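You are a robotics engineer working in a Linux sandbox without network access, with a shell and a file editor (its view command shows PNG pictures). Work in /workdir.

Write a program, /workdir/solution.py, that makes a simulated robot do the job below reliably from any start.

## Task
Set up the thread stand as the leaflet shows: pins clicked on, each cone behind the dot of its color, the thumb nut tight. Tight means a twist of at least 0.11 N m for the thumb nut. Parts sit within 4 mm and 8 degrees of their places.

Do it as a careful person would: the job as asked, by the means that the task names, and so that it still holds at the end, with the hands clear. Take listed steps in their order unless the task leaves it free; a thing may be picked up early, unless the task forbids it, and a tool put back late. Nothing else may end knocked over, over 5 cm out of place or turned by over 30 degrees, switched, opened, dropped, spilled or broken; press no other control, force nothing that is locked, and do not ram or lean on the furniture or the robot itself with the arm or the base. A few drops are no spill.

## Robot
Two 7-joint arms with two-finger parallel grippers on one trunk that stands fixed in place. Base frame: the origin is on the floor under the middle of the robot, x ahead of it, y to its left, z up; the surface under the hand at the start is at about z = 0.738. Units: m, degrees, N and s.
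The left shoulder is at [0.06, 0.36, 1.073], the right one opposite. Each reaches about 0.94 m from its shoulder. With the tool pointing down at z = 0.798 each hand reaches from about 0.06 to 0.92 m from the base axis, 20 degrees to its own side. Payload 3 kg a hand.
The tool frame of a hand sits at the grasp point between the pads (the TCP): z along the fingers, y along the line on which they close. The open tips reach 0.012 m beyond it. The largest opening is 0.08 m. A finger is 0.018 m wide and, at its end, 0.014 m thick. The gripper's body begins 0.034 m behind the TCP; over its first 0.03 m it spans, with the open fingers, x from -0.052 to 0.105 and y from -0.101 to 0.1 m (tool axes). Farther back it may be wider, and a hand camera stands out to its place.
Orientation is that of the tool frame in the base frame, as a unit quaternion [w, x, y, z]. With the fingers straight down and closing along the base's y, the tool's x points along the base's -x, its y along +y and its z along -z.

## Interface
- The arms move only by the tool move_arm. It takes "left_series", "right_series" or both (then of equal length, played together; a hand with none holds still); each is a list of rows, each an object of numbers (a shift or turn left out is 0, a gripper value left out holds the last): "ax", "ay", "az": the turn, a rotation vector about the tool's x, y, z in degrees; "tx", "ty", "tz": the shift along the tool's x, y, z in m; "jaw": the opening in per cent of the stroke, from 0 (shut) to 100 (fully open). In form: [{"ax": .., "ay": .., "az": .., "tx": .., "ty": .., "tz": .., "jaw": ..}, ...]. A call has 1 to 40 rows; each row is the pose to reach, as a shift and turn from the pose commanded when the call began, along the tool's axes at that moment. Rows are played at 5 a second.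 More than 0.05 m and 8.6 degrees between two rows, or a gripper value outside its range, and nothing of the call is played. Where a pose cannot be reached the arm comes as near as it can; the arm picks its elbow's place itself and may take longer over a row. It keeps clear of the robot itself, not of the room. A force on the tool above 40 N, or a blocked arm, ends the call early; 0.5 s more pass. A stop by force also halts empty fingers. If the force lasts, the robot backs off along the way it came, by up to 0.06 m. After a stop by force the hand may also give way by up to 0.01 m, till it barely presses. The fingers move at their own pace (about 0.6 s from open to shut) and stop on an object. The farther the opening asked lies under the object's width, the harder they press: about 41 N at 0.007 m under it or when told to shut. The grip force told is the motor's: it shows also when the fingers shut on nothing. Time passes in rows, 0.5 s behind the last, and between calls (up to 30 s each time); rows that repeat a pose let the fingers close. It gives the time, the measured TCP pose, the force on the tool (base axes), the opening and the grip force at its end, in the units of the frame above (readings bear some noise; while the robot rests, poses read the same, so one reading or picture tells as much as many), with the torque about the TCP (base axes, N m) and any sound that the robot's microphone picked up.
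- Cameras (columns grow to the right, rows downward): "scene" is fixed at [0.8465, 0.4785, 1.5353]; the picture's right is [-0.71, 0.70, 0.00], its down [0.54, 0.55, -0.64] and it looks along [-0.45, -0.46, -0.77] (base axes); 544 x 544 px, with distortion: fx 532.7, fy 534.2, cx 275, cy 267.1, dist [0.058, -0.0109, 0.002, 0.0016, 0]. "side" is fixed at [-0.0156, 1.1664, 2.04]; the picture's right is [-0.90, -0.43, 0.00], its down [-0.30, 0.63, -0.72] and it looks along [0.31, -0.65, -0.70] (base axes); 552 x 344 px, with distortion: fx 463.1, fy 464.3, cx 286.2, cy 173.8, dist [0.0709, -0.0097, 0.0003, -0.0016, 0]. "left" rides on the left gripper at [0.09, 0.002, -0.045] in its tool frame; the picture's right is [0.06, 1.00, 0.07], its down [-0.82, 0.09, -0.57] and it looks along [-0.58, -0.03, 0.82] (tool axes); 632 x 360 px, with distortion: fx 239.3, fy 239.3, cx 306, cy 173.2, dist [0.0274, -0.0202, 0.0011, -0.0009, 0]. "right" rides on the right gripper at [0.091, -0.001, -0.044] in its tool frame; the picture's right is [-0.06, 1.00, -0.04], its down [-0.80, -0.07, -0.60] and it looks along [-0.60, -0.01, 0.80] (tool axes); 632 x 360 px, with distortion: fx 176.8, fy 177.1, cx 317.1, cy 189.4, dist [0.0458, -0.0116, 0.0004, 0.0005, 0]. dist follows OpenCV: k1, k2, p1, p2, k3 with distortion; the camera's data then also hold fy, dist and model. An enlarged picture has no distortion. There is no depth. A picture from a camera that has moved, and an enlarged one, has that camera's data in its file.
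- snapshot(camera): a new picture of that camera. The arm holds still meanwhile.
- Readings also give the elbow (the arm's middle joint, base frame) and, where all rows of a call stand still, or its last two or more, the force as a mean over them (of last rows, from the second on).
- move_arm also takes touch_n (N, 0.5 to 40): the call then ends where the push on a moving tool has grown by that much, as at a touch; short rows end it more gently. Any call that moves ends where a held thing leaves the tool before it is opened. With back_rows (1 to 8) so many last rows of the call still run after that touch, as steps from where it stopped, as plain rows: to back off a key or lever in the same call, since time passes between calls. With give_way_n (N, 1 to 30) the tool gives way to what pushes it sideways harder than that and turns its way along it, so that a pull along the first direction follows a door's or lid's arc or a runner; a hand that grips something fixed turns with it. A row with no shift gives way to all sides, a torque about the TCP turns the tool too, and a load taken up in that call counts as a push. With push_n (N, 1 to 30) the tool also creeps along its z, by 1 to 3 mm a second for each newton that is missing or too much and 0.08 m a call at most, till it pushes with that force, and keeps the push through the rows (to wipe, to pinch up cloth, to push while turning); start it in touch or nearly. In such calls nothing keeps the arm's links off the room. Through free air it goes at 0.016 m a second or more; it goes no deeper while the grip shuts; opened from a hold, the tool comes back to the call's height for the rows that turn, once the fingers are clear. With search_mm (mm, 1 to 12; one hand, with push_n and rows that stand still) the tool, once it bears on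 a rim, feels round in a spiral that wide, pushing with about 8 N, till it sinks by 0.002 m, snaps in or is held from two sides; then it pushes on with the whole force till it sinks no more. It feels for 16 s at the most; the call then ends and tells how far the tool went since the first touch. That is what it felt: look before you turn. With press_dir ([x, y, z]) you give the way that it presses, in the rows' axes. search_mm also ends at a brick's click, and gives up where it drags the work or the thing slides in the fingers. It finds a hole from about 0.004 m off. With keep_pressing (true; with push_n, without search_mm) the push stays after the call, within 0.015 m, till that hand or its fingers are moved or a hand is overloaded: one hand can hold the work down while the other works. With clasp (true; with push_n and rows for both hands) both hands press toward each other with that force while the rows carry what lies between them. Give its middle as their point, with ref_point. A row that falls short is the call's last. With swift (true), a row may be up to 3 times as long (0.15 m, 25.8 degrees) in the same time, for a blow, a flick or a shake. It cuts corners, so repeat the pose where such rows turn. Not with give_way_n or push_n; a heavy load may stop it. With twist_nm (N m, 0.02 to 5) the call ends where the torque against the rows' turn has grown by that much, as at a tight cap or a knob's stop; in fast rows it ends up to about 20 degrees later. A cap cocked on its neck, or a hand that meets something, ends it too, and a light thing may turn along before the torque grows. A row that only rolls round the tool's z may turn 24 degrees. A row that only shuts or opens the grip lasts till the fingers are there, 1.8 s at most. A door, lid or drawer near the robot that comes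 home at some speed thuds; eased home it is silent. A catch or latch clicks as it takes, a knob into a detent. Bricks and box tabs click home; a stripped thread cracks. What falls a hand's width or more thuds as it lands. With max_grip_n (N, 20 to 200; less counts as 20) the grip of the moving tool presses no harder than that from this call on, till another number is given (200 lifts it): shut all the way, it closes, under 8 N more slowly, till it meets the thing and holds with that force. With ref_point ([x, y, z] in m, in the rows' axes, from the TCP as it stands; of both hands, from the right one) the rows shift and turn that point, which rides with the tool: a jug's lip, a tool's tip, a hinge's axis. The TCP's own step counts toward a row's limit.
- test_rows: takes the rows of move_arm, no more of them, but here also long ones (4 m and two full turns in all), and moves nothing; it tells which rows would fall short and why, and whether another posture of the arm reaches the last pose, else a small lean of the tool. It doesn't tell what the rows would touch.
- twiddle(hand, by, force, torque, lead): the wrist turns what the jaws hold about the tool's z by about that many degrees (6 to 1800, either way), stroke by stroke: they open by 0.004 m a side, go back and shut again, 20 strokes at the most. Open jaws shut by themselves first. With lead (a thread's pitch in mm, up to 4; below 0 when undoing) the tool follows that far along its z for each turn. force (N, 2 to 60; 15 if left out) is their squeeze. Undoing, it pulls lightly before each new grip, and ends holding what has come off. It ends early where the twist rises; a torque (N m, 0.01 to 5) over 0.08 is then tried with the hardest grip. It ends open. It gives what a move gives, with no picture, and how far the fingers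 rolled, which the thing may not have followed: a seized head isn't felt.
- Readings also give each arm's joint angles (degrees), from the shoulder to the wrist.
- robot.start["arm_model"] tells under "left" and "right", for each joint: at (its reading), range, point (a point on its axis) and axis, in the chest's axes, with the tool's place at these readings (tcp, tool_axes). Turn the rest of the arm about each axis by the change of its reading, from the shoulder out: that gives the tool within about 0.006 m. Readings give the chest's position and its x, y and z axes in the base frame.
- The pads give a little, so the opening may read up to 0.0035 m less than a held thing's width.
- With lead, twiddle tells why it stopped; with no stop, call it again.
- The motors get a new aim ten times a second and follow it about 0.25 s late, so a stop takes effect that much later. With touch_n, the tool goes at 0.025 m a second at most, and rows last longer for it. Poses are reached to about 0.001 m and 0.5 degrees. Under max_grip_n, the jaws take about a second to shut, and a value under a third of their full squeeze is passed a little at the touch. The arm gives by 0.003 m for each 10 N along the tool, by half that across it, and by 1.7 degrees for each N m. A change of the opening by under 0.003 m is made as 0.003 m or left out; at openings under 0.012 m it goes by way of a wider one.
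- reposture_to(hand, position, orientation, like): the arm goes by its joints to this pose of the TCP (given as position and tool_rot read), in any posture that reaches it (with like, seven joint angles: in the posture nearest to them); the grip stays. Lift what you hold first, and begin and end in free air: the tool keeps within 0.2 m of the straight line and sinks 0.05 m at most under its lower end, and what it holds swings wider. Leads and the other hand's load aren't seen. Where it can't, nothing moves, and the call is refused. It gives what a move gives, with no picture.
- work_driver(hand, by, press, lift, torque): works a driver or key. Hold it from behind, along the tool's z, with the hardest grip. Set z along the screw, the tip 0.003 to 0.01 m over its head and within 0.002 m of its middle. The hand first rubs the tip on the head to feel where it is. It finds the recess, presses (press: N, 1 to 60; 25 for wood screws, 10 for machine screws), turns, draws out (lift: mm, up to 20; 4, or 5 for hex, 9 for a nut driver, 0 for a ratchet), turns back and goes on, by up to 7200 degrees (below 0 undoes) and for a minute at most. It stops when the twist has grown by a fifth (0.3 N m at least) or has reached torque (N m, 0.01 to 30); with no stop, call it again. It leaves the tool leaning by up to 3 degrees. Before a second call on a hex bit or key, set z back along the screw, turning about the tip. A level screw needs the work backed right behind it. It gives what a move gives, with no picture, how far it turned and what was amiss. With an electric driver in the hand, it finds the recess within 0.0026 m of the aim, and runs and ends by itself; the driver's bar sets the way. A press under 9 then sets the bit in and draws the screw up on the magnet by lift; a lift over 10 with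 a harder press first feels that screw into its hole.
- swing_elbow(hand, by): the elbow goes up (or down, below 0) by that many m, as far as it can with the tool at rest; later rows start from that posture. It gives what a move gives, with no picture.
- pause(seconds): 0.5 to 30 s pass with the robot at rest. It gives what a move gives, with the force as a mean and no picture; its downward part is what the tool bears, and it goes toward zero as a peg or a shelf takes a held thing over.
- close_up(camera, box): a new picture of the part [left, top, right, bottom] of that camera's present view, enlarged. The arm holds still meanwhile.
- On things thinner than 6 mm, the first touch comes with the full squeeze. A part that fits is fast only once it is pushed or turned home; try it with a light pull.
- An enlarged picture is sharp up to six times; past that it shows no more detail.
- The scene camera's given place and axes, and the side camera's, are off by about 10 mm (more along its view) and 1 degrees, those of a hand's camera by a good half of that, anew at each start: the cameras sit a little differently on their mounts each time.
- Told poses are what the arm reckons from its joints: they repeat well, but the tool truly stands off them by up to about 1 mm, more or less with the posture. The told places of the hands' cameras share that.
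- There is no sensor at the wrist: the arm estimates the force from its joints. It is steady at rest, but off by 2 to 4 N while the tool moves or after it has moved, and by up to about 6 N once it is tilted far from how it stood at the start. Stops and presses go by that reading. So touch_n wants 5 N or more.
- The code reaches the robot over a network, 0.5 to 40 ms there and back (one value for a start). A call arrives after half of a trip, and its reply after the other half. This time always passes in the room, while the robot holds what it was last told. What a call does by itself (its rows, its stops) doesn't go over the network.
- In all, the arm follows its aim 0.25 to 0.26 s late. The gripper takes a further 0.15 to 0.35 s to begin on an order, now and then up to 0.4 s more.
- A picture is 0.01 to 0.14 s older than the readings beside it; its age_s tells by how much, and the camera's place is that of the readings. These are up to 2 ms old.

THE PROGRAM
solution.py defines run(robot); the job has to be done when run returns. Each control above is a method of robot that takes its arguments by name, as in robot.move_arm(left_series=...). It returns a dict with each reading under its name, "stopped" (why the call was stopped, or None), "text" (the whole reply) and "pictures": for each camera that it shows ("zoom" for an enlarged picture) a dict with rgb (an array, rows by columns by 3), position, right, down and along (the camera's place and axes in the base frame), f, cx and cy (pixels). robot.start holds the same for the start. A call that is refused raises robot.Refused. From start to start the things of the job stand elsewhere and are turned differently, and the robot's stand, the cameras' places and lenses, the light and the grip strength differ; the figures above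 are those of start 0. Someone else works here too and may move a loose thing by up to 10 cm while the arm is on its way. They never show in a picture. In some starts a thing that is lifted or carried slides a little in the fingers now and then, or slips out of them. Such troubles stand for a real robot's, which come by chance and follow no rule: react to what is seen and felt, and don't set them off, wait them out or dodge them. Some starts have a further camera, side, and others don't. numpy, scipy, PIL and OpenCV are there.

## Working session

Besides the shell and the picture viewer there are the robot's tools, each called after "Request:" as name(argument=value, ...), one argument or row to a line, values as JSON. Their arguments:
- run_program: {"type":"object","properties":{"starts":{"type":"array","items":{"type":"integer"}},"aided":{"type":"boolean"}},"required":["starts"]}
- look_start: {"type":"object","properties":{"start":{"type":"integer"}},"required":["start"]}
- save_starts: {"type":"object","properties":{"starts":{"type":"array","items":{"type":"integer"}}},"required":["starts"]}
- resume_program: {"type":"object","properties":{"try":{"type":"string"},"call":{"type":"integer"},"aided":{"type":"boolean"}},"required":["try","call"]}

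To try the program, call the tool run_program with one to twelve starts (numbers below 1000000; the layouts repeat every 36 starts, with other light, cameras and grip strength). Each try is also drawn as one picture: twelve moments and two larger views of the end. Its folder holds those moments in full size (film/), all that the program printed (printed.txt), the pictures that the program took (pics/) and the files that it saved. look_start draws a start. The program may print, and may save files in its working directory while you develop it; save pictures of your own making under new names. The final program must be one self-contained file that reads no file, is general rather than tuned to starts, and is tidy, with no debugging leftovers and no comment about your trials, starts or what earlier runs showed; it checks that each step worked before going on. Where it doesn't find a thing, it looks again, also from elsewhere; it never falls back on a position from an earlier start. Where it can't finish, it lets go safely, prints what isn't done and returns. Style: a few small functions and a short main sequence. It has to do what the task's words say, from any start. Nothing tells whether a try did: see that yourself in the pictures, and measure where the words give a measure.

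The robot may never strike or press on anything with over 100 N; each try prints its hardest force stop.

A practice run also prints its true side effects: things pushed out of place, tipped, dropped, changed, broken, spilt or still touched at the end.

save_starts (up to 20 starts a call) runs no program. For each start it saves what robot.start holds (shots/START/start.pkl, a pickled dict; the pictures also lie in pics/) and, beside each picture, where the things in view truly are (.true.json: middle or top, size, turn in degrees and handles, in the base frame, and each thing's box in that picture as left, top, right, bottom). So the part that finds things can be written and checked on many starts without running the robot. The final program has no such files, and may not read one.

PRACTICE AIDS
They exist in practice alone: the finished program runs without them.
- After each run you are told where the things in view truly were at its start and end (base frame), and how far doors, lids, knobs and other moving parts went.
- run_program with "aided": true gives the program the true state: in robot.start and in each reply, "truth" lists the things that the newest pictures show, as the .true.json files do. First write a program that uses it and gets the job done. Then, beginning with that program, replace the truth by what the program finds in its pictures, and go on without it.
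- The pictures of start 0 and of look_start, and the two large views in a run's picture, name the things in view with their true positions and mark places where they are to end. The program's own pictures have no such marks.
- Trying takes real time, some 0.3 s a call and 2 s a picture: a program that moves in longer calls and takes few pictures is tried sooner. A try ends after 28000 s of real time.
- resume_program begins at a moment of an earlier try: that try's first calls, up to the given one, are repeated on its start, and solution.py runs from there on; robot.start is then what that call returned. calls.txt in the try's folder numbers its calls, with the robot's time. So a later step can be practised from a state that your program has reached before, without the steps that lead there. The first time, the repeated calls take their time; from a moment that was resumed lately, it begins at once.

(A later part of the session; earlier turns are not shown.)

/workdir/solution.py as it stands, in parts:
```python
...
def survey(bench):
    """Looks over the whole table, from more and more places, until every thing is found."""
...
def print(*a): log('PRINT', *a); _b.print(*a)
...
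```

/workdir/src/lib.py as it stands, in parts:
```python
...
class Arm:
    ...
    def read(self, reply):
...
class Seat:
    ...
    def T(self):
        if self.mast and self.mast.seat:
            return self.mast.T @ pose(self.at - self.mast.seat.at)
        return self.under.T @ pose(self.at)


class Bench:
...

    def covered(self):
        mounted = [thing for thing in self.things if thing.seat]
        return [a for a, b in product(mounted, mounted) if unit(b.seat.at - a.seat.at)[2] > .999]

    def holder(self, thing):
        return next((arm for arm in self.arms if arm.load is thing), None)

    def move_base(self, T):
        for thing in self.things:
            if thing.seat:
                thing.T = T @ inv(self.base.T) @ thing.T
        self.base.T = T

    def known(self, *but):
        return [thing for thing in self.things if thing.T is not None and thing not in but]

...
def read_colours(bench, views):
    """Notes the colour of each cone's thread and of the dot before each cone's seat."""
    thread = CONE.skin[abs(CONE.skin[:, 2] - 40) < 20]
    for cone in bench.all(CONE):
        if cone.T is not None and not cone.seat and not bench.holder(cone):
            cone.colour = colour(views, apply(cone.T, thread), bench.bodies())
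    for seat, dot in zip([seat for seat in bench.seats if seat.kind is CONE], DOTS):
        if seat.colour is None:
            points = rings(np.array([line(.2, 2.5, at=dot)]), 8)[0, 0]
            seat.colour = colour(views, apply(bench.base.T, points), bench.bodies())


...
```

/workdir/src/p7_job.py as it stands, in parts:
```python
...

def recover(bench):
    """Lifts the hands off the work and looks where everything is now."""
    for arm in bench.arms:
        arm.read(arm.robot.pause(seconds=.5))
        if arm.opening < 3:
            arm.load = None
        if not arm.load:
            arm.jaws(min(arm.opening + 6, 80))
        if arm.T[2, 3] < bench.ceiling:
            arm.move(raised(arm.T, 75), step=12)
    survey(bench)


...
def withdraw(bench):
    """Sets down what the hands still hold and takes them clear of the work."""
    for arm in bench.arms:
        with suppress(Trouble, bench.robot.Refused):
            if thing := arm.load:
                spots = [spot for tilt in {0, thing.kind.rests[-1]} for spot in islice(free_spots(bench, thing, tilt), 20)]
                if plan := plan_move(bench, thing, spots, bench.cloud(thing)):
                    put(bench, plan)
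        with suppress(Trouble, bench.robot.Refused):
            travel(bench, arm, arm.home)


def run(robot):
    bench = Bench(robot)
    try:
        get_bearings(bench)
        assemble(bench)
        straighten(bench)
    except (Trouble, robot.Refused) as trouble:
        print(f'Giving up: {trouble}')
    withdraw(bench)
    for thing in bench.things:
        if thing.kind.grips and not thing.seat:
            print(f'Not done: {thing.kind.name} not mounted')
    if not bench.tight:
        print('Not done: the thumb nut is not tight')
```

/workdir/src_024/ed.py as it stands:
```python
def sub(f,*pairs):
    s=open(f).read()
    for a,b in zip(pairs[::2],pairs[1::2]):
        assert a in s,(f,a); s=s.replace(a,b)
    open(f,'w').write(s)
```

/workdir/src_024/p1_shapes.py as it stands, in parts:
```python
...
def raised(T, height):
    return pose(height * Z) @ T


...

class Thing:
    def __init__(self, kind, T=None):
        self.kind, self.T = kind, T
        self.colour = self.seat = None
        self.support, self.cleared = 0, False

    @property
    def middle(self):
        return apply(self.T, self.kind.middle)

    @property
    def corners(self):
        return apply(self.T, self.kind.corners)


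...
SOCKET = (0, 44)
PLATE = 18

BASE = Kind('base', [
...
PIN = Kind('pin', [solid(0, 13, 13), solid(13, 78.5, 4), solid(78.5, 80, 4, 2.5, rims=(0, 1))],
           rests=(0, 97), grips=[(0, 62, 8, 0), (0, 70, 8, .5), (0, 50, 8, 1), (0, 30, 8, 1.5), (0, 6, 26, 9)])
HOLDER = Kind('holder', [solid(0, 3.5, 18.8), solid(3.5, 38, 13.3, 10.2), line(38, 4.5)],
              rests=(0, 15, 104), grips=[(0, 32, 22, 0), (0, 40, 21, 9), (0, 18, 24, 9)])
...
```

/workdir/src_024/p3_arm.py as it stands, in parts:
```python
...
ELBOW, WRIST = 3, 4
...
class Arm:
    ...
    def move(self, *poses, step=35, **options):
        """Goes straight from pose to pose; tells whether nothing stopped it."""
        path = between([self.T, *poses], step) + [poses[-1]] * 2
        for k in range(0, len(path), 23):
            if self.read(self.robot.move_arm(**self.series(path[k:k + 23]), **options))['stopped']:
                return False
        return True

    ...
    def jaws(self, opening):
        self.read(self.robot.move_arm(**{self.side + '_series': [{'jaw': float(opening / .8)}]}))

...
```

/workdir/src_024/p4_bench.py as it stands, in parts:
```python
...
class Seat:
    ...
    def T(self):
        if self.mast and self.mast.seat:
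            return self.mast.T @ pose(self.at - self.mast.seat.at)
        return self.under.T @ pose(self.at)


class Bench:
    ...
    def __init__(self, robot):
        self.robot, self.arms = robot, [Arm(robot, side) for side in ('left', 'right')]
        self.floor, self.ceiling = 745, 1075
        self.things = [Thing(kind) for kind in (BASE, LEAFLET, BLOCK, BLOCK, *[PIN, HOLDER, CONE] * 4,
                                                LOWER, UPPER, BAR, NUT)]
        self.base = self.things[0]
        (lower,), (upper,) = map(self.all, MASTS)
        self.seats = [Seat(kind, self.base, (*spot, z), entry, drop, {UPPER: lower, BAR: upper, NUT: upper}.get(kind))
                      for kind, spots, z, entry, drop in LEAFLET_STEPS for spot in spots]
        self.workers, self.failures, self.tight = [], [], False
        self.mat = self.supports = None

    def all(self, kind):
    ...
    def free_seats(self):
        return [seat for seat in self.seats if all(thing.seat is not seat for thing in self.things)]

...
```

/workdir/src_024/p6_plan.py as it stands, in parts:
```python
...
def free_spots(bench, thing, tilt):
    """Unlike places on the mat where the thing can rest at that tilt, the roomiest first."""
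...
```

```bash
cd /workdir/src; python - <<'E'
from ed import sub
sub('p4_bench.py',"        if self.mast and self.mast.seat:\n","        if self.mast and self.mast.seat and self.mast.T is not None:\n",
"""        for thing in self.things:
            if thing.seat:
                thing.T = T @""","""        for thing in self.known():
            if thing.seat:
                thing.T = T @""",
"""    def covered(self):
""",'''    def covered(self):
        """The mounted things that have another one on top of them."""
''',
"""    def holder(self, thing):
""",'''    def carrier(self, thing):
''')
sub('p5_find.py','bench.holder(','bench.carrier(')
sub('p6_plan.py','bench.holder(','bench.carrier(')
E
cat > ../final.sh <<'E'
#!/bin/bash
export LC_ALL=C; cd /workdir/src; cat p[0-9]*.py > lib.py
grep -v -E '^\s*log\(|# log$' lib.py > ../solution.py; python -m py_compile ../solution.py
E
chmod +x ../final.sh; ../final.sh; awk 'length>120 {print FILENAME":"FNR": "length": "$0}' ../solution.py; wc ../solution.py; grep -n "log(" ../solution.py; python -m pyflakes ../solution.py 2>&1 | head; python - <<'E'
import ast,re,collections
s=open('/workdir/solution.py').read();c=collections.Counter(re.findall(r'[A-Za-z_]\w*',s));t=ast.parse(s)
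names={n.name for n in ast.walk(t) if isinstance(n,(ast.FunctionDef,ast.ClassDef))}|{n.id for n in ast.walk(t) if isinstance(n,ast.Name) and isinstance(n.ctx,ast.Store)}|{n.attr for n in ast.walk(t) if isinstance(n,ast.Attribute) and isinstance(n.ctx,ast.Store)}|{a.asname or a.name for n in ast.walk(t) if isinstance(n,(ast.Import,ast.ImportFrom)) for a in n.names}
print([n for n in names if c[n]<2])
for f in ast.walk(t):
    if isinstance(f,ast.FunctionDef):
        st={n.id for n in ast.walk(f) if isinstance(n,ast.Name) and isinstance(n.ctx,ast.Store)}|{a.arg for a in f.args.args};ld={n.id for n in ast.walk(f) if isinstance(n,ast.Name) and isinstance(n.ctx,ast.Load)}
        if st-ld-{'_'}: print(f.name,st-ld)
print([f.name for f in ast.walk(t) if isinstance(f,(ast.FunctionDef,ast.ClassDef)) and not ast.get_docstring(f)])
print(sorted([(f.end_lineno-f.lineno+1,f.name) for f in ast.walk(t) if isinstance(f,ast.FunctionDef)])[-8:])
E
```

```text
../solution.py:187: 124:              turns=4, rests=(0, 90), grips=[(0, 92, 20, 0), (0, 104, 20, 6), (0, 65, 20, 3), (0, 35, 20, 6), (0, 8, 12, 9)])
../solution.py:404: 121:         self.focal, self.centre, self.size = lens['f'], np.r_[lens['cx'], lens['cy']], np.array(lens['rgb'].shape[1::-1])
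../solution.py:843: 123: LEANS = (0, 15, -15, 30, -30, 45, -45, -52, 55, -60, 72, -72, 85, -85, 97, -97, 110, -110, 125, -125, 135, -135, 150, -150)
../solution.py:872: 124:         for k, worst, axis, elbow, wrist in zip(able, strain.reshape(2, -1).max(0), axes[:, 5], pivots[:, 3], pivots[:, 4]):
../solution.py:1189: 123:     topmost = [part for part in bench.known(*bench.covered()) if part.seat and part.kind not in (PIN, HOLDER) and not held]
../solution.py:1271: 123:                 spots = [spot for tilt in {0, thing.kind.rests[-1]} for spot in islice(free_spots(bench, thing, tilt), 20)]
 1291  7870 61117 ../solution.py
232:        return np.log(rgb + np.float32(40))
328:        shades = cv2.warpPerspective(np.log(view.rgb + np.float32(40)), *warp)
python3.13: No module named pyflakes
[]
['rotvec', 'apply', 'raised', 'unit', 'wrap', 'box', 'Thing', 'camera_pose', 'go', 'cheapest', 'first', 'lowest', 'spins', 'is_seated', 'let_go', 'run', 'corner', '__init__', '__init__', 'middle', 'corners', '__init__', 'pixels', '__init__', '__init__', 'read', 'can_follow', 'raise_elbow', 'press', 'jaws', 'look_around', '__init__', 'T', '__init__', 'all', 'free_seats', 'carrier', 'move_base', 'known', 'bodies', 'cloud', 'expected', 'misses', 'distance']
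[(20, 'solve'), (20, 'straighten'), (21, 'grips'), (21, 'put'), (22, 'edges'), (22, 'fit'), (24, 'take'), (26, 'calibrate')]
```

```bash
cd /workdir/src; python - <<'E'
from ed import sub
sub('p1_shapes.py',"""             turns=4, rests=(0, 90), grips=[(0, 92, 20, 0), (0, 104, 20, 6), (0, 65, 20, 3), (0, 35, 20, 6), (0, 8, 12, 9)])""",
"""             turns=4, rests=(0, 90),
             grips=[(0, 92, 20, 0), (0, 104, 20, 6), (0, 65, 20, 3), (0, 35, 20, 6), (0, 8, 12, 9)])""",
"class Thing:\n",'''class Thing:
    """A thing, its pose (None while unknown) and the seat that it is mounted on, if any."""

''',
"PLATE = 18\n","PLATE = 18      # the height of the base's top over the mat\n")
sub('p3_arm.py',"""        self.focal, self.centre, self.size = lens['f'], np.r_[lens['cx'], lens['cy']], np.array(lens['rgb'].shape[1::-1])
""","""        self.focal, self.centre = lens['f'], np.r_[lens['cx'], lens['cy']]
        self.size = np.array(lens['rgb'].shape[1::-1])
""")
sub('p4_bench.py',"        self.mat = self.supports = None\n","        self.mat = self.supports = None     # the area where parts may be set down; the rests of the bar in it\n")
sub('p6_plan.py',"LEANS = (0, 15, -15, 30, -30, 45, -45, -52, 55, -60, 72, -72, 85, -85, 97, -97, 110, -110, 125, -125, 135, -135, 150, -150)",
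"""LEANS = (0, 15, -15, 30, -30, 45, -45, -52, 55, -60, 72, -72, 85, -85,
         97, -97, 110, -110, 125, -125, 135, -135, 150, -150)       # of the fingers against a thing's axis""",
"""        for k, worst, axis, elbow, wrist in zip(able, strain.reshape(2, -1).max(0), axes[:, 5], pivots[:, 3], pivots[:, 4]):
""","""        strain = strain.reshape(2, -1).max(0)
        for k, worst, axis, elbow, wrist in zip(able, strain, axes[:, 5], pivots[:, ELBOW], pivots[:, WRIST]):
""")
sub('p7_job.py',"""    topmost = [part for part in bench.known(*bench.covered()) if part.seat and part.kind not in (PIN, HOLDER) and not held]
""","""    topmost = [part for part in bench.known(*bench.covered())
               if part.seat and part.kind not in (PIN, HOLDER) and not held]
""",
'''def recover(bench):
    """Lifts the hands off the work and looks where everything is now."""
    for arm in bench.arms:
        arm.read(arm.robot.pause(seconds=.5))
        if arm.opening < 3:
            arm.load = None
        if not arm.load:
            arm.jaws(min(arm.opening + 6, 80))
        if arm.T[2, 3] < bench.ceiling:
            arm.move(raised(arm.T, 75), step=12)
    survey(bench)
''','''def back_off(bench, arm):
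    """Lifts the hand off the work, with its load if it still has it."""
    arm.read(arm.robot.pause(seconds=.5))
    if arm.opening < 3:
        arm.load = None
    if not arm.load:
        arm.jaws(min(arm.opening + 6, 80))
    if arm.T[2, 3] < bench.ceiling:
        arm.move(raised(arm.T, 75), step=12)


def recover(bench):
    for arm in bench.arms:
        back_off(bench, arm)
    survey(bench)
''',
"""            if thing := arm.load:
                spots = [spot for tilt in {0, thing.kind.rests[-1]} for spot in islice(free_spots(bench, thing, tilt), 20)]
""","""            back_off(bench, arm)
            if thing := arm.load:
                tilts = {0, thing.kind.rests[-1]}
                spots = [spot for tilt in tilts for spot in islice(free_spots(bench, thing, tilt), 20)]
""",
"""    for arm in bench.arms:
        with suppress(Trouble, bench.robot.Refused):
            back_off""","""    for arm in sorted(bench.arms, key=lambda arm: arm.T[2, 3]):
        with suppress(Trouble, bench.robot.Refused):
            back_off""",
'''def run(robot):
''','''def report(bench):
    for seat in bench.free_seats():
        print(f'Not done: {seat.kind.name} not mounted')
    if not bench.tight:
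        print('Not done: the thumb nut is not tight')


def run(robot):
''',
"""    except (Trouble, robot.Refused) as trouble:
        print(f'Giving up: {trouble}')
    withdraw(bench)
    for thing in bench.things:
        if thing.kind.grips and not thing.seat:
            print(f'Not done: {thing.kind.name} not mounted')
    if not bench.tight:
        print('Not done: the thumb nut is not tight')
""","""    except Exception as trouble:    # whatever went wrong, the hands have to let go and withdraw
        print(f'Giving up: {trouble}')
    withdraw(bench)
    report(bench)
""")
E
../final.sh; awk 'length>120 {print FILENAME":"FNR": "length": "$0}' ../solution.py; tail -45 ../solution.py
```

```text
            break
        arm, goal = plan.arm, along.T @ plan.grip
        arm.jaws(70)
        travel(bench, arm, raised(goal, HOVER), goal)
        if lower(arm, goal) < 4:
            arm.jaws(13)
        let_go(arm, 50)
        seen = fit(along, [arm.look(bar.corners)], bench.bodies(bar), (2, 2, 1, .5, .5, 4)) > SEEN
        bar.T = along.T
        if seen and abs(rotvec(inv(bench.base.T) @ bar.T)[2] + 2) < 2.5:
            return
    raise Trouble('the guide bar does not stay along the base')


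def withdraw(bench):
    """Sets down what the hands still hold and takes them clear of the work."""
    for arm in sorted(bench.arms, key=lambda arm: arm.T[2, 3]):
        with suppress(Trouble, bench.robot.Refused):
            back_off(bench, arm)
            if thing := arm.load:
                tilts = {0, thing.kind.rests[-1]}
                spots = [spot for tilt in tilts for spot in islice(free_spots(bench, thing, tilt), 20)]
                if plan := plan_move(bench, thing, spots, bench.cloud(thing)):
                    put(bench, plan)
        with suppress(Trouble, bench.robot.Refused):
            travel(bench, arm, arm.home)


def report(bench):
    for seat in bench.free_seats():
        print(f'Not done: {seat.kind.name} not mounted')
    if not bench.tight:
        print('Not done: the thumb nut is not tight')


def run(robot):
    bench = Bench(robot)
    try:
        get_bearings(bench)
        assemble(bench)
        straighten(bench)
    except Exception as trouble:    # whatever went wrong, the hands have to let go and withdraw
        print(f'Giving up: {trouble}')
    withdraw(bench)
    report(bench)
```

Request:
run_program(
  starts=[236,237,238,239,240,241,242,243,244,245,246,248],
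)

```text
start 236: the program ran to its end; ended at 1266 s after 725 calls; force stops 0; side effects: none; picture: runs/026_start236/film.png
truly, at the start (base frame, m): thread stand base middle [0.697, 0.008, 0.767], turned -110.0 degrees; cone holder middle [0.582, -0.371, 0.763], turned 142.0 degrees; red thread cone middle [0.849, 0.22, 0.786], turned -88.0 degrees; cone holder middle [0.374, -0.099, 0.763], turned -154.0 degrees; blue thread cone middle [0.787, 0.286, 0.786], turned 52.0 degrees; cone holder middle [0.569, -0.114, 0.766], turned 6.0 degrees; yellow thread cone middle [0.771, 0.183, 0.786], turned -126.0 degrees; cone holder middle [0.657, -0.332, 0.763], turned -180.0 degrees; black thread cone middle [0.856, 0.156, 0.786], turned -166.0 degrees; lower mast middle [0.649, -0.244, 0.803], turned 45.0 degrees; upper mast middle [0.602, -0.309, 0.811], turned 135.0 degrees; thread guide bar middle [0.772, -0.067, 0.76], turned 69.0 degrees; spool pin middle [0.649, 0.204, 0.756], turned 23.0 degrees; spool pin middle [0.602, 0.128, 0.756], turned -49.0 degrees; spool pin middle [0.529, 0.038, 0.756], turned 106.0 degrees; spool pin middle [0.461, -0.067, 0.756], turned -131.0 degrees
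truly, at the end (base frame, m): thread stand base middle [0.697, 0.008, 0.767], turned -110.0 degrees; cone holder middle [0.647, -0.079, 0.797], turned 64.0 degrees; red thread cone middle [0.713, 0.107, 0.821], turned -88.0 degrees; cone holder middle [0.714, 0.108, 0.797], turned 142.0 degrees; blue thread cone middle [0.691, 0.046, 0.821], turned 38.0 degrees; cone holder middle [0.669, -0.017, 0.797], turned -39.0 degrees; yellow thread cone middle [0.669, -0.016, 0.821], turned -96.0 degrees; cone holder middle [0.692, 0.046, 0.797], turned 86.0 degrees; black thread cone middle [0.647, -0.079, 0.821], turned 134.0 degrees; lower mast middle [0.739, -0.006, 0.822], turned -20.0 degrees; upper mast middle [0.739, -0.007, 0.92], turned 162.0 degrees; thread guide bar middle [0.739, -0.006, 0.967], turned 69.0 degrees; spool pin middle [0.647, -0.079, 0.805], turned -109.0 degrees; spool pin middle [0.669, -0.017, 0.805], turned -50.0 degrees; spool pin middle [0.692, 0.046, 0.805], turned 116.0 degrees; spool pin middle [0.714, 0.107, 0.805], turned 84.0 degrees
the thumb nut has been moved; looking again

start 237: the program ran to its end; ended at 1173 s after 676 calls; force stops 0; side effects: none; picture: runs/026_start237/film.png
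truly, at the start (base frame, m): thread stand base middle [0.686, -0.047, 0.757], turned 57.0 degrees; cone holder middle [0.54, -0.292, 0.756], turned 179.0 degrees; red thread cone middle [0.835, 0.291, 0.776], turned 32.0 degrees; cone holder middle [0.416, -0.141, 0.756], turned -105.0 degrees; blue thread cone middle [0.809, 0.163, 0.776], turned 145.0 degrees; cone holder middle [0.53, -0.091, 0.756], turned 71.0 degrees; yellow thread cone middle [0.884, 0.212, 0.776], turned -24.0 degrees; cone holder middle [0.43, -0.216, 0.756], turned -21.0 degrees; black thread cone middle [0.889, 0.117, 0.776], turned -84.0 degrees; lower mast middle [0.672, -0.257, 0.793], turned 62.0 degrees; upper mast middle [0.622, -0.32, 0.801], turned 132.0 degrees; thread guide bar middle [0.8, -0.085, 0.75], turned 56.0 degrees; spool pin middle [0.704, 0.174, 0.746], turned 136.0 degrees; spool pin middle [0.642, 0.117, 0.777], turned 62.0 degrees; spool pin middle [0.624, 0.055, 0.746], turned -2.0 degrees; spool pin middle [0.555, -0.034, 0.777], turned -123.0 degrees
truly, at the end (base frame, m): thread stand base middle [0.686, -0.047, 0.757], turned 57.0 degrees; cone holder middle [0.646, -0.14, 0.787], turned -180.0 degrees; red thread cone middle [0.646, -0.141, 0.811], turned -149.0 degrees; cone holder middle [0.72, -0.031, 0.787], turned 105.0 degrees; blue thread cone middle [0.683, -0.085, 0.811], turned 145.0 degrees; cone holder middle [0.683, -0.085, 0.787], turned -50.0 degrees; yellow thread cone middle [0.72, -0.032, 0.811], turned -99.0 degrees; cone holder middle [0.757, 0.026, 0.787], turned 146.0 degrees; black thread cone middle [0.756, 0.025, 0.811], turned -143.0 degrees; lower mast middle [0.65, -0.023, 0.812], turned 146.0 degrees; upper mast middle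 [0.65, -0.023, 0.91], turned 57.0 degrees; thread guide bar middle [0.649, -0.023, 0.957], turned 55.0 degrees; spool pin middle [0.756, 0.025, 0.795], turned 102.0 degrees; spool pin middle [0.72, -0.03, 0.796], turned 80.0 degrees; spool pin middle [0.683, -0.085, 0.795], turned 163.0 degrees; spool pin middle [0.647, -0.14, 0.796], turned -110.0 degrees
it found no way there; nothing moved; looking again

start 238: the program ran to its end; ended at 1275 s after 692 calls; force stops 0; side effects: none; picture: runs/026_start238/film.png
truly, at the start (base frame, m): thread stand base middle [0.682, 0.095, 0.759], turned -132.0 degrees; cone holder middle [0.475, 0.015, 0.758], turned -114.0 degrees; red thread cone middle [0.895, 0.315, 0.778], turned 100.0 degrees; cone holder middle [0.349, -0.021, 0.758], turned -92.0 degrees; blue thread cone middle [0.893, 0.185, 0.778], turned 17.0 degrees; cone holder middle [0.583, -0.239, 0.756], turned -33.0 degrees; yellow thread cone middle [0.789, 0.283, 0.778], turned -98.0 degrees; cone holder middle [0.407, -0.077, 0.758], turned -103.0 degrees; black thread cone middle [0.838, 0.371, 0.778], turned 155.0 degrees; lower mast middle [0.607, -0.142, 0.795], turned -135.0 degrees; upper mast middle [0.55, -0.199, 0.803], turned -145.0 degrees; thread guide bar middle [0.777, 0.01, 0.752], turned 40.0 degrees; spool pin middle [0.715, 0.332, 0.748], turned 25.0 degrees; spool pin middle [0.669, 0.281, 0.748], turned 19.0 degrees; spool pin middle [0.538, 0.163, 0.779], turned -48.0 degrees; spool pin middle [0.511, 0.125, 0.779], turned 14.0 degrees
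truly, at the end (base frame, m): thread stand base middle [0.682, 0.095, 0.759], turned -132.0 degrees; cone holder middle [0.646, 0.083, 0.79], turned 20.0 degrees; red thread cone middle [0.736, 0.18, 0.813], turned 115.0 degrees; cone holder middle [0.691, 0.131, 0.789], turned 74.0 degrees; blue thread cone middle [0.69, 0.13, 0.813], turned -58.0 degrees; cone holder middle [0.735, 0.18, 0.789], turned -153.0 degrees; yellow thread cone middle [0.645, 0.082, 0.813], turned 157.0 degrees; cone holder middle [0.601, 0.034, 0.789], turned 63.0 degrees; black thread cone middle [0.601, 0.033, 0.813], turned 80.0 degrees; lower mast middle [0.715, 0.065, 0.814], turned -46.0 degrees; upper mast middle [0.714, 0.065, 0.912], turned 44.0 degrees; thread guide bar middle [0.714, 0.065, 0.959], turned 46.0 degrees; spool pin middle [0.691, 0.131, 0.797], turned 89.0 degrees; spool pin middle [0.735, 0.18, 0.797], turned 92.0 degrees; spool pin middle [0.602, 0.034, 0.798], turned -163.0 degrees; spool pin middle [0.646, 0.082, 0.798], turned 115.0 degrees
the pin did not come up; looking again

start 239: the program ran to its end; ended at 1243 s after 693 calls; force stops 0; side effects: none; picture: runs/026_start239/film.png
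truly, at the start (base frame, m): thread stand base middle [0.585, -0.04, 0.76], turned -91.0 degrees; cone holder middle [0.585, -0.392, 0.759], turned -16.0 degrees; red thread cone middle [0.558, 0.149, 0.778], turned -99.0 degrees; cone holder middle [0.428, -0.302, 0.759], turned -80.0 degrees; blue thread cone middle [0.689, 0.108, 0.778], turned 178.0 degrees; cone holder middle [0.384, -0.208, 0.759], turned -125.0 degrees; yellow thread cone middle [0.658, 0.222, 0.778], turned 37.0 degrees; cone holder middle [0.399, -0.35, 0.759], turned -10.0 degrees; black thread cone middle [0.555, 0.259, 0.778], turned -5.0 degrees; lower mast middle [0.663, -0.302, 0.796], turned -2.0 degrees; upper mast middle [0.647, -0.38, 0.803], turned 78.0 degrees; thread guide bar middle [0.713, -0.087, 0.753], turned -102.0 degrees; spool pin middle [0.489, 0.127, 0.749], turned 3.0 degrees; spool pin middle [0.463, 0.027, 0.749], turned -122.0 degrees; spool pin middle [0.435, -0.053, 0.78], turned -151.0 degrees; spool pin middle [0.44, -0.151, 0.749], turned -120.0 degrees
truly, at the end (base frame, m): thread stand base middle [0.585, -0.04, 0.76], turned -91.0 degrees; cone holder middle [0.568, -0.006, 0.79], turned -45.0 degrees; red thread cone middle [0.569, 0.06, 0.813], turned 156.0 degrees; cone holder middle [0.566, -0.073, 0.79], turned -67.0 degrees; blue thread cone middle [0.568, -0.006, 0.813], turned -151.0 degrees; cone holder middle [0.568, 0.06, 0.79], turned -124.0 degrees; yellow thread cone middle [0.566, -0.073, 0.813], turned 36.0 degrees; cone holder middle [0.565, -0.138, 0.79], turned -10.0 degrees; black thread cone middle [0.565, -0.139, 0.813], turned 70.0 degrees; lower mast middle [0.629, -0.04, 0.815], turned 87.0 degrees; upper mast middle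 [0.629, -0.04, 0.912], turned 89.0 degrees; thread guide bar middle [0.629, -0.04, 0.96], turned -94.0 degrees; spool pin middle [0.567, -0.072, 0.798], turned -11.0 degrees; spool pin middle [0.569, 0.06, 0.798], turned 60.0 degrees; spool pin middle [0.568, -0.006, 0.798], turned -117.0 degrees; spool pin middle [0.565, -0.138, 0.798], turned -72.0 degrees
the cone has been moved; looking again

start 240: the program ran to its end; ended at 1144 s after 616 calls; force stops 0; side effects: none; picture: runs/026_start240/film.png
truly, at the start (base frame, m): thread stand base middle [0.51, 0.035, 0.774], turned -88.0 degrees; cone holder middle [0.452, -0.249, 0.773], turned 92.0 degrees; red thread cone middle [0.578, 0.245, 0.792], turned -77.0 degrees; cone holder middle [0.337, -0.171, 0.77], turned -148.0 degrees; blue thread cone middle [0.496, 0.359, 0.792], turned 21.0 degrees; cone holder middle [0.375, -0.255, 0.773], turned -135.0 degrees; yellow thread cone middle [0.377, 0.344, 0.792], turned 49.0 degrees; cone holder middle [0.575, -0.26, 0.773], turned 77.0 degrees; black thread cone middle [0.473, 0.27, 0.792], turned 32.0 degrees; lower mast middle [0.647, -0.241, 0.81], turned 178.0 degrees; upper mast middle [0.643, -0.161, 0.817], turned 83.0 degrees; thread guide bar middle [0.643, 0.04, 0.767], turned 87.0 degrees; spool pin middle [0.372, 0.246, 0.763], turned 93.0 degrees; spool pin middle [0.383, 0.104, 0.763], turned -44.0 degrees; spool pin middle [0.401, 0.042, 0.763], turned 6.0 degrees; spool pin middle [0.406, -0.084, 0.794], turned 44.0 degrees
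truly, at the end (base frame, m): thread stand base middle [0.51, 0.035, 0.774], turned -88.0 degrees; cone holder middle [0.495, -0.065, 0.804], turned 107.0 degrees; red thread cone middle [0.49, 0.133, 0.827], turned -92.0 degrees; cone holder middle [0.491, 0.068, 0.804], turned -149.0 degrees; blue thread cone middle [0.492, 0.067, 0.827], turned -115.0 degrees; cone holder middle [0.489, 0.133, 0.804], turned 45.0 degrees; yellow thread cone middle [0.493, 0.0, 0.827], turned 109.0 degrees; cone holder middle [0.493, 0.001, 0.804], turned 107.0 degrees; black thread cone middle [0.494, -0.065, 0.827], turned -58.0 degrees; lower mast middle [0.554, 0.036, 0.829], turned 179.0 degrees; upper mast middle [0.554, 0.036, 0.926], turned 93.0 degrees; thread guide bar middle [0.554, 0.036, 0.974], turned 90.0 degrees; spool pin middle [0.491, 0.067, 0.812], turned 35.0 degrees; spool pin middle [0.495, -0.065, 0.812], turned -90.0 degrees; spool pin middle [0.489, 0.133, 0.812], turned 17.0 degrees; spool pin middle [0.493, 0.001, 0.812], turned 59.0 degrees

start 241: the program ran to its end; ended at 1594 s after 926 calls; force stops 0; side effects: none; picture: runs/026_start241/film.png
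truly, at the start (base frame, m): thread stand base middle [0.713, 0.127, 0.764], turned -128.0 degrees; cone holder middle [0.469, -0.051, 0.763], turned 101.0 degrees; red thread cone middle [0.917, 0.358, 0.782], turned -23.0 degrees; cone holder middle [0.51, -0.148, 0.763], turned 53.0 degrees; blue thread cone middle [0.823, 0.413, 0.782], turned -116.0 degrees; cone holder middle [0.587, -0.041, 0.763], turned 162.0 degrees; yellow thread cone middle [0.801, 0.28, 0.782], turned -126.0 degrees; cone holder middle [0.615, -0.087, 0.763], turned 108.0 degrees; black thread cone middle [0.891, 0.266, 0.782], turned 47.0 degrees; lower mast middle [0.663, -0.132, 0.8], turned 150.0 degrees; upper mast middle [0.613, -0.194, 0.807], turned -45.0 degrees; thread guide bar middle [0.816, 0.048, 0.757], turned 47.0 degrees; spool pin middle [0.702, 0.287, 0.753], turned 155.0 degrees; spool pin middle [0.654, 0.256, 0.753], turned 143.0 degrees; spool pin middle [0.58, 0.127, 0.753], turned -44.0 degrees; spool pin middle [0.537, 0.088, 0.753], turned 129.0 degrees
truly, at the end (base frame, m): thread stand base middle [0.713, 0.127, 0.764], turned -128.0 degrees; cone holder middle [0.76, 0.216, 0.794], turned 26.0 degrees; red thread cone middle [0.76, 0.216, 0.817], turned -127.0 degrees; cone holder middle [0.679, 0.112, 0.793], turned -112.0 degrees; blue thread cone middle [0.719, 0.165, 0.817], turned -56.0 degrees; cone holder middle [0.638, 0.061, 0.794], turned -101.0 degrees; yellow thread cone middle [0.678, 0.113, 0.817], turned -114.0 degrees; cone holder middle [0.719, 0.164, 0.794], turned 34.0 degrees; black thread cone middle [0.638, 0.062, 0.817], turned 79.0 degrees; lower mast middle [0.748, 0.099, 0.819], turned 140.0 degrees; upper mast middle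 [0.748, 0.099, 0.916], turned 51.0 degrees; thread guide bar middle [0.748, 0.099, 0.964], turned 49.0 degrees; spool pin middle [0.761, 0.216, 0.802], turned -75.0 degrees; spool pin middle [0.638, 0.061, 0.802], turned 98.0 degrees; spool pin middle [0.72, 0.164, 0.802], turned 127.0 degrees; spool pin middle [0.679, 0.112, 0.802], turned 112.0 degrees
it found no way there; nothing moved; looking again
the left hand was stopped on its way; looking again
the holder has been moved; looking again
the cone did not come up; looking again

start 242: the program ran to its end; ended at 1094 s after 607 calls; force stops 0; side effects: none; picture: runs/026_start242/film.png
truly, at the start (base frame, m): thread stand base middle [0.684, 0.111, 0.773], turned -127.0 degrees; cone holder middle [0.561, -0.216, 0.772], turned 132.0 degrees; red thread cone middle [0.764, 0.373, 0.792], turned 85.0 degrees; cone holder middle [0.442, 0.082, 0.77], turned -11.0 degrees; blue thread cone middle [0.744, 0.312, 0.792], turned 172.0 degrees; cone holder middle [0.52, -0.194, 0.772], turned 99.0 degrees; yellow thread cone middle [0.845, 0.37, 0.792], turned -84.0 degrees; cone holder middle [0.393, -0.076, 0.772], turned -171.0 degrees; black thread cone middle [0.874, 0.227, 0.792], turned 81.0 degrees; lower mast middle [0.658, -0.149, 0.809], turned -123.0 degrees; upper mast middle [0.614, -0.216, 0.817], turned 57.0 degrees; thread guide bar middle [0.787, 0.043, 0.766], turned 43.0 degrees; spool pin middle [0.61, 0.268, 0.762], turned 144.0 degrees; spool pin middle [0.606, 0.185, 0.793], turned 13.0 degrees; spool pin middle [0.544, 0.148, 0.763], turned -113.0 degrees; spool pin middle [0.473, 0.014, 0.763], turned -76.0 degrees
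truly, at the end (base frame, m): thread stand base middle [0.684, 0.111, 0.773], turned -127.0 degrees; cone holder middle [0.73, 0.201, 0.804], turned 73.0 degrees; red thread cone middle [0.73, 0.201, 0.827], turned -65.0 degrees; cone holder middle [0.649, 0.096, 0.804], turned -67.0 degrees; blue thread cone middle [0.69, 0.148, 0.827], turned 142.0 degrees; cone holder middle [0.61, 0.044, 0.803], turned -22.0 degrees; yellow thread cone middle [0.649, 0.095, 0.827], turned 111.0 degrees; cone holder middle [0.69, 0.148, 0.803], turned 39.0 degrees; black thread cone middle [0.611, 0.044, 0.827], turned 126.0 degrees; lower mast middle [0.719, 0.084, 0.828], turned -130.0 degrees; upper mast middle [0.719, 0.084, 0.926], turned 144.0 degrees; thread guide bar middle [0.719, 0.084, 0.973], turned 50.0 degrees; spool pin middle [0.69, 0.148, 0.812], turned 111.0 degrees; spool pin middle [0.61, 0.043, 0.812], turned 143.0 degrees; spool pin middle [0.65, 0.095, 0.812], turned 130.0 degrees; spool pin middle [0.73, 0.201, 0.812], turned 112.0 degrees

start 243: the program ran to its end; ended at 1807 s after 1157 calls; force stops 0; side effects: none; picture: runs/026_start243/film.png
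truly, at the start (base frame, m): thread stand base middle [0.607, -0.012, 0.76], turned -54.0 degrees; cone holder middle [0.505, -0.149, 0.756], turned -30.0 degrees; red thread cone middle [0.435, 0.173, 0.778], turned 52.0 degrees; cone holder middle [0.688, -0.217, 0.759], turned -147.0 degrees; blue thread cone middle [0.542, 0.243, 0.778], turned 10.0 degrees; cone holder middle [0.926, -0.185, 0.759], turned -123.0 degrees; yellow thread cone middle [0.355, 0.186, 0.778], turned 97.0 degrees; cone holder middle [0.719, -0.319, 0.759], turned -16.0 degrees; black thread cone middle [0.429, 0.258, 0.778], turned -54.0 degrees; lower mast middle [0.844, -0.089, 0.796], turned 137.0 degrees; upper mast middle [0.892, -0.153, 0.803], turned 127.0 degrees; thread guide bar middle [0.724, 0.071, 0.753], turned 122.0 degrees; spool pin middle [0.399, 0.062, 0.749], turned 161.0 degrees; spool pin middle [0.509, -0.066, 0.749], turned 6.0 degrees; spool pin middle [0.516, -0.104, 0.78], turned -34.0 degrees; spool pin middle [0.601, -0.155, 0.78], turned 155.0 degrees
truly, at the end (base frame, m): thread stand base middle [0.601, -0.017, 0.76], turned -57.0 degrees; cone holder middle [0.604, -0.054, 0.79], turned -89.0 degrees; red thread cone middle [0.533, 0.056, 0.814], turned -12.0 degrees; cone holder middle [0.64, -0.11, 0.79], turned -134.0 degrees; blue thread cone middle [0.568, 0.002, 0.813], turned -159.0 degrees; cone holder middle [0.532, 0.057, 0.79], turned -125.0 degrees; yellow thread cone middle [0.604, -0.052, 0.814], turned 154.0 degrees; cone holder middle [0.568, 0.002, 0.79], turned 129.0 degrees; black thread cone middle [0.64, -0.11, 0.813], turned -41.0 degrees; lower mast middle [0.638, 0.007, 0.815], turned -151.0 degrees; upper mast middle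 [0.638, 0.007, 0.912], turned -146.0 degrees; thread guide bar middle [0.638, 0.007, 0.96], turned 121.0 degrees; spool pin middle [0.532, 0.057, 0.798], turned 75.0 degrees; spool pin middle [0.604, -0.054, 0.798], turned -121.0 degrees; spool pin middle [0.64, -0.11, 0.798], turned -177.0 degrees; spool pin middle [0.568, 0.001, 0.798], turned 46.0 degrees
the pin does not go on; looking again
the pin does not go on; looking again
the pin does not go on; looking again
the pin does not go on; looking again
the pin does not go on; looking again

start 244: the program ran to its end; ended at 1133 s after 615 calls; force stops 0; side effects: none; picture: runs/026_start244/film.png
truly, at the start (base frame, m): thread stand base middle [0.655, -0.11, 0.774], turned -130.0 degrees; cone holder middle [0.376, -0.213, 0.773], turned 81.0 degrees; red thread cone middle [0.865, -0.007, 0.792], turned 34.0 degrees; cone holder middle [0.342, -0.113, 0.77], turned -115.0 degrees; blue thread cone middle [0.863, 0.09, 0.792], turned -108.0 degrees; cone holder middle [0.605, -0.316, 0.773], turned 65.0 degrees; yellow thread cone middle [0.808, 0.15, 0.792], turned -23.0 degrees; cone holder middle [0.324, -0.225, 0.773], turned 83.0 degrees; black thread cone middle [0.762, 0.047, 0.792], turned -57.0 degrees; lower mast middle [0.496, -0.383, 0.81], turned -40.0 degrees; upper mast middle [0.557, -0.332, 0.818], turned 120.0 degrees; thread guide bar middle [0.725, -0.182, 0.767], turned -136.0 degrees; spool pin middle [0.691, 0.107, 0.763], turned 3.0 degrees; spool pin middle [0.583, 0.029, 0.794], turned -88.0 degrees; spool pin middle [0.555, -0.021, 0.763], turned -147.0 degrees; spool pin middle [0.472, -0.052, 0.794], turned -133.0 degrees
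truly, at the end (base frame, m): thread stand base middle [0.655, -0.111, 0.774], turned -130.0 degrees; cone holder middle [0.704, -0.022, 0.804], turned 111.0 degrees; red thread cone middle [0.704, -0.023, 0.827], turned -70.0 degrees; cone holder middle [0.62, -0.124, 0.804], turned -127.0 degrees; blue thread cone middle [0.661, -0.074, 0.827], turned 176.0 degrees; cone holder middle [0.578, -0.175, 0.804], turned -40.0 degrees; yellow thread cone middle [0.619, -0.125, 0.828], turned -99.0 degrees; cone holder middle [0.662, -0.074, 0.804], turned 115.0 degrees; black thread cone middle [0.578, -0.175, 0.828], turned -177.0 degrees; lower mast middle [0.689, -0.139, 0.829], turned -40.0 degrees; upper mast middle [0.689, -0.139, 0.927], turned 53.0 degrees; thread guide bar middle [0.689, -0.139, 0.974], turned -131.0 degrees; spool pin middle [0.62, -0.125, 0.812], turned -53.0 degrees; spool pin middle [0.704, -0.023, 0.812], turned 95.0 degrees; spool pin middle [0.578, -0.175, 0.812], turned 97.0 degrees; spool pin middle [0.662, -0.074, 0.812], turned 118.0 degrees

start 245: the program ran to its end; ended at 1204 s after 643 calls; force stops 0; side effects: none; picture: runs/026_start245/film.png
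truly, at the start (base frame, m): thread stand base middle [0.64, -0.056, 0.765], turned -131.0 degrees; cone holder middle [0.451, -0.149, 0.764], turned -116.0 degrees; red thread cone middle [0.722, 0.112, 0.784], turned -151.0 degrees; cone holder middle [0.364, -0.128, 0.764], turned -83.0 degrees; blue thread cone middle [0.824, 0.06, 0.784], turned 24.0 degrees; cone holder middle [0.426, -0.287, 0.764], turned 165.0 degrees; yellow thread cone middle [0.785, 0.222, 0.784], turned -106.0 degrees; cone holder middle [0.336, -0.222, 0.764], turned 18.0 degrees; black thread cone middle [0.845, 0.172, 0.784], turned -18.0 degrees; lower mast middle [0.593, -0.305, 0.801], turned -131.0 degrees; upper mast middle [0.541, -0.365, 0.809], turned -131.0 degrees; thread guide bar middle [0.739, -0.141, 0.758], turned -131.0 degrees; spool pin middle [0.668, 0.153, 0.755], turned 21.0 degrees; spool pin middle [0.585, 0.04, 0.755], turned -19.0 degrees; spool pin middle [0.508, -0.018, 0.755], turned 144.0 degrees; spool pin middle [0.451, -0.093, 0.755], turned -106.0 degrees
truly, at the end (base frame, m): thread stand base middle [0.641, -0.056, 0.765], turned -131.0 degrees; cone holder middle [0.563, -0.12, 0.795], turned -86.0 degrees; red thread cone middle [0.692, 0.032, 0.819], turned 179.0 degrees; cone holder middle [0.691, 0.031, 0.795], turned 173.0 degrees; blue thread cone middle [0.648, -0.018, 0.819], turned -36.0 degrees; cone holder middle [0.648, -0.019, 0.796], turned -27.0 degrees; yellow thread cone middle [0.605, -0.069, 0.819], turned 179.0 degrees; cone holder middle [0.605, -0.07, 0.795], turned 17.0 degrees; black thread cone middle [0.563, -0.121, 0.819], turned -3.0 degrees; lower mast middle [0.674, -0.084, 0.82], turned -131.0 degrees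; upper mast middle [0.674, -0.084, 0.918], turned -129.0 degrees; thread guide bar middle [0.673, -0.085, 0.965], turned -132.0 degrees; spool pin middle [0.648, -0.019, 0.804], turned 110.0 degrees; spool pin middle [0.691, 0.031, 0.803], turned 109.0 degrees; spool pin middle [0.562, -0.12, 0.804], turned -70.0 degrees; spool pin middle [0.605, -0.069, 0.803], turned 129.0 degrees

start 246: the program ran to its end; ended at 1103 s after 593 calls; force stops 0; side effects: none; picture: runs/026_start246/film.png
truly, at the start (base frame, m): thread stand base middle [0.71, 0.074, 0.772], turned -126.0 degrees; cone holder middle [0.616, -0.1, 0.771], turned -117.0 degrees; red thread cone middle [0.818, 0.253, 0.791], turned -86.0 degrees; cone holder middle [0.528, -0.228, 0.771], turned -55.0 degrees; blue thread cone middle [0.895, 0.303, 0.791], turned -66.0 degrees; cone holder middle [0.379, -0.027, 0.771], turned -151.0 degrees; yellow thread cone middle [0.888, 0.225, 0.791], turned 83.0 degrees; cone holder middle [0.449, 0.017, 0.771], turned 98.0 degrees; black thread cone middle [0.845, 0.349, 0.791], turned -23.0 degrees; lower mast middle [0.638, -0.157, 0.808], turned 144.0 degrees; upper mast middle [0.584, -0.216, 0.816], turned 128.0 degrees; thread guide bar middle [0.782, 0.009, 0.765], turned -119.0 degrees; spool pin middle [0.732, 0.302, 0.762], turned -20.0 degrees; spool pin middle [0.605, 0.201, 0.792], turned -74.0 degrees; spool pin middle [0.593, 0.151, 0.762], turned -49.0 degrees; spool pin middle [0.518, 0.118, 0.792], turned 48.0 degrees
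truly, at the end (base frame, m): thread stand base middle [0.71, 0.074, 0.772], turned -126.0 degrees; cone holder middle [0.716, 0.111, 0.802], turned -29.0 degrees; red thread cone middle [0.753, 0.165, 0.826], turned 5.0 degrees; cone holder middle [0.753, 0.165, 0.803], turned -101.0 degrees; blue thread cone middle [0.716, 0.111, 0.826], turned -127.0 degrees; cone holder middle [0.677, 0.058, 0.803], turned 59.0 degrees; yellow thread cone middle [0.677, 0.057, 0.827], turned -7.0 degrees; cone holder middle [0.638, 0.004, 0.803], turned -113.0 degrees; black thread cone middle [0.638, 0.004, 0.826], turned -127.0 degrees; lower mast middle [0.746, 0.048, 0.827], turned -128.0 degrees; upper mast middle [0.746, 0.048, 0.925], turned -124.0 degrees; thread guide bar middle [0.746, 0.048, 0.972], turned -127.0 degrees; spool pin middle [0.754, 0.165, 0.811], turned 85.0 degrees; spool pin middle [0.638, 0.004, 0.811], turned 62.0 degrees; spool pin middle [0.715, 0.111, 0.811], turned 114.0 degrees; spool pin middle [0.677, 0.058, 0.811], turned -135.0 degrees

start 248: the program ran to its end; ended at 1061 s after 576 calls; force stops 0; side effects: none; picture: runs/026_start248/film.png
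truly, at the start (base frame, m): thread stand base middle [0.647, 0.015, 0.768], turned -134.0 degrees; cone holder middle [0.433, -0.015, 0.767], turned -167.0 degrees; red thread cone middle [0.806, 0.218, 0.787], turned 64.0 degrees; cone holder middle [0.417, -0.163, 0.767], turned 34.0 degrees; blue thread cone middle [0.896, 0.259, 0.787], turned 108.0 degrees; cone holder middle [0.498, -0.107, 0.767], turned 125.0 degrees; yellow thread cone middle [0.829, 0.305, 0.787], turned 60.0 degrees; cone holder middle [0.499, -0.211, 0.767], turned -138.0 degrees; black thread cone middle [0.903, 0.145, 0.787], turned -130.0 degrees; lower mast middle [0.638, -0.218, 0.804], turned -133.0 degrees; upper mast middle [0.583, -0.277, 0.812], turned 142.0 degrees; thread guide bar middle [0.789, -0.069, 0.761], turned -138.0 degrees; spool pin middle [0.734, 0.22, 0.757], turned -54.0 degrees; spool pin middle [0.609, 0.135, 0.788], turned -70.0 degrees; spool pin middle [0.575, 0.101, 0.788], turned -103.0 degrees; spool pin middle [0.507, 0.046, 0.788], turned -108.0 degrees
truly, at the end (base frame, m): thread stand base middle [0.647, 0.015, 0.768], turned -134.0 degrees; cone holder middle [0.612, 0.003, 0.798], turned 27.0 degrees; red thread cone middle [0.701, 0.098, 0.822], turned 79.0 degrees; cone holder middle [0.702, 0.099, 0.798], turned 65.0 degrees; blue thread cone middle [0.657, 0.051, 0.822], turned 17.0 degrees; cone holder middle [0.566, -0.044, 0.798], turned 125.0 degrees; yellow thread cone middle [0.612, 0.003, 0.822], turned 75.0 degrees; cone holder middle [0.657, 0.052, 0.799], turned 101.0 degrees; black thread cone middle [0.566, -0.043, 0.822], turned -85.0 degrees; lower mast middle [0.679, -0.015, 0.823], turned -47.0 degrees; upper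 mast middle [0.679, -0.015, 0.921], turned -43.0 degrees; thread guide bar middle [0.679, -0.015, 0.968], turned -135.0 degrees; spool pin middle [0.703, 0.099, 0.806], turned 106.0 degrees; spool pin middle [0.612, 0.004, 0.806], turned 33.0 degrees; spool pin middle [0.657, 0.052, 0.807], turned -68.0 degrees; spool pin middle [0.566, -0.044, 0.806], turned -21.0 degrees
```

```bash
cd /workdir; cp solution.py final_026.py; cp -r src src_026; ls runs/026_start243; ls runs/026_start243/pics | wc -l; sed -n 135,150p runs/026_start243/calls.txt | cut -c1-200; grep -n "pause\|reposture" runs/026_start243/calls.txt | cut -c1-100;  grep -n "pause\|reposture" runs/026_start237/calls.txt runs/026_start241/calls.txt| cut -c1-130
```

```text
calls.txt
film
film.png
pics
printed.txt
solution.py
866
135 159.1 s close_up
136 159.1 s close_up
137 159.2 s close_up
138 190.8 s move_arm
139 190.8 s test_rows
140 194.2 s move_arm
141 195.0 s swing_elbow
142 195.0 s test_rows
143 200.2 s move_arm
144 200.2 s close_up
145 201.9 s move_arm
146 201.9 s close_up
147 205.9 s move_arm
148 207.1 s move_arm
149 210.2 s move_arm
150 210.2 s close_up
231:231 325.4 s pause
233:233 327.1 s pause
327:327 433.4 s pause
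329:329 435.1 s pause
424:424 541.2 s pause
426:426 542.9 s pause
520:520 649.3 s pause
522:522 651.0 s pause
616:616 757.4 s pause
618:618 759.1 s pause
728:728 915.9 s reposture_to
1149:1149 1796.0 s pause
1154:1154 1804.2 s pause
runs/026_start237/calls.txt:282:282 417.1 s pause
runs/026_start237/calls.txt:283:283 418.1 s pause
runs/026_start237/calls.txt:667:667 1161.9 s pause
runs/026_start237/calls.txt:672:672 1170.6 s pause
runs/026_start241/calls.txt:138:138 187.2 s pause
runs/026_start241/calls.txt:140:140 189.4 s pause
runs/026_start241/calls.txt:363:363 549.4 s pause
runs/026_start241/calls.txt:366:366 553.9 s pause
runs/026_start241/calls.txt:519:519 792.9 s pause
runs/026_start241/calls.txt:522:522 797.6 s pause
runs/026_start241/calls.txt:641:641 986.7 s pause
runs/026_start241/calls.txt:644:644 991.2 s pause
runs/026_start241/calls.txt:917:917 1582.6 s pause
runs/026_start241/calls.txt:922:922 1591.9 s pause
```

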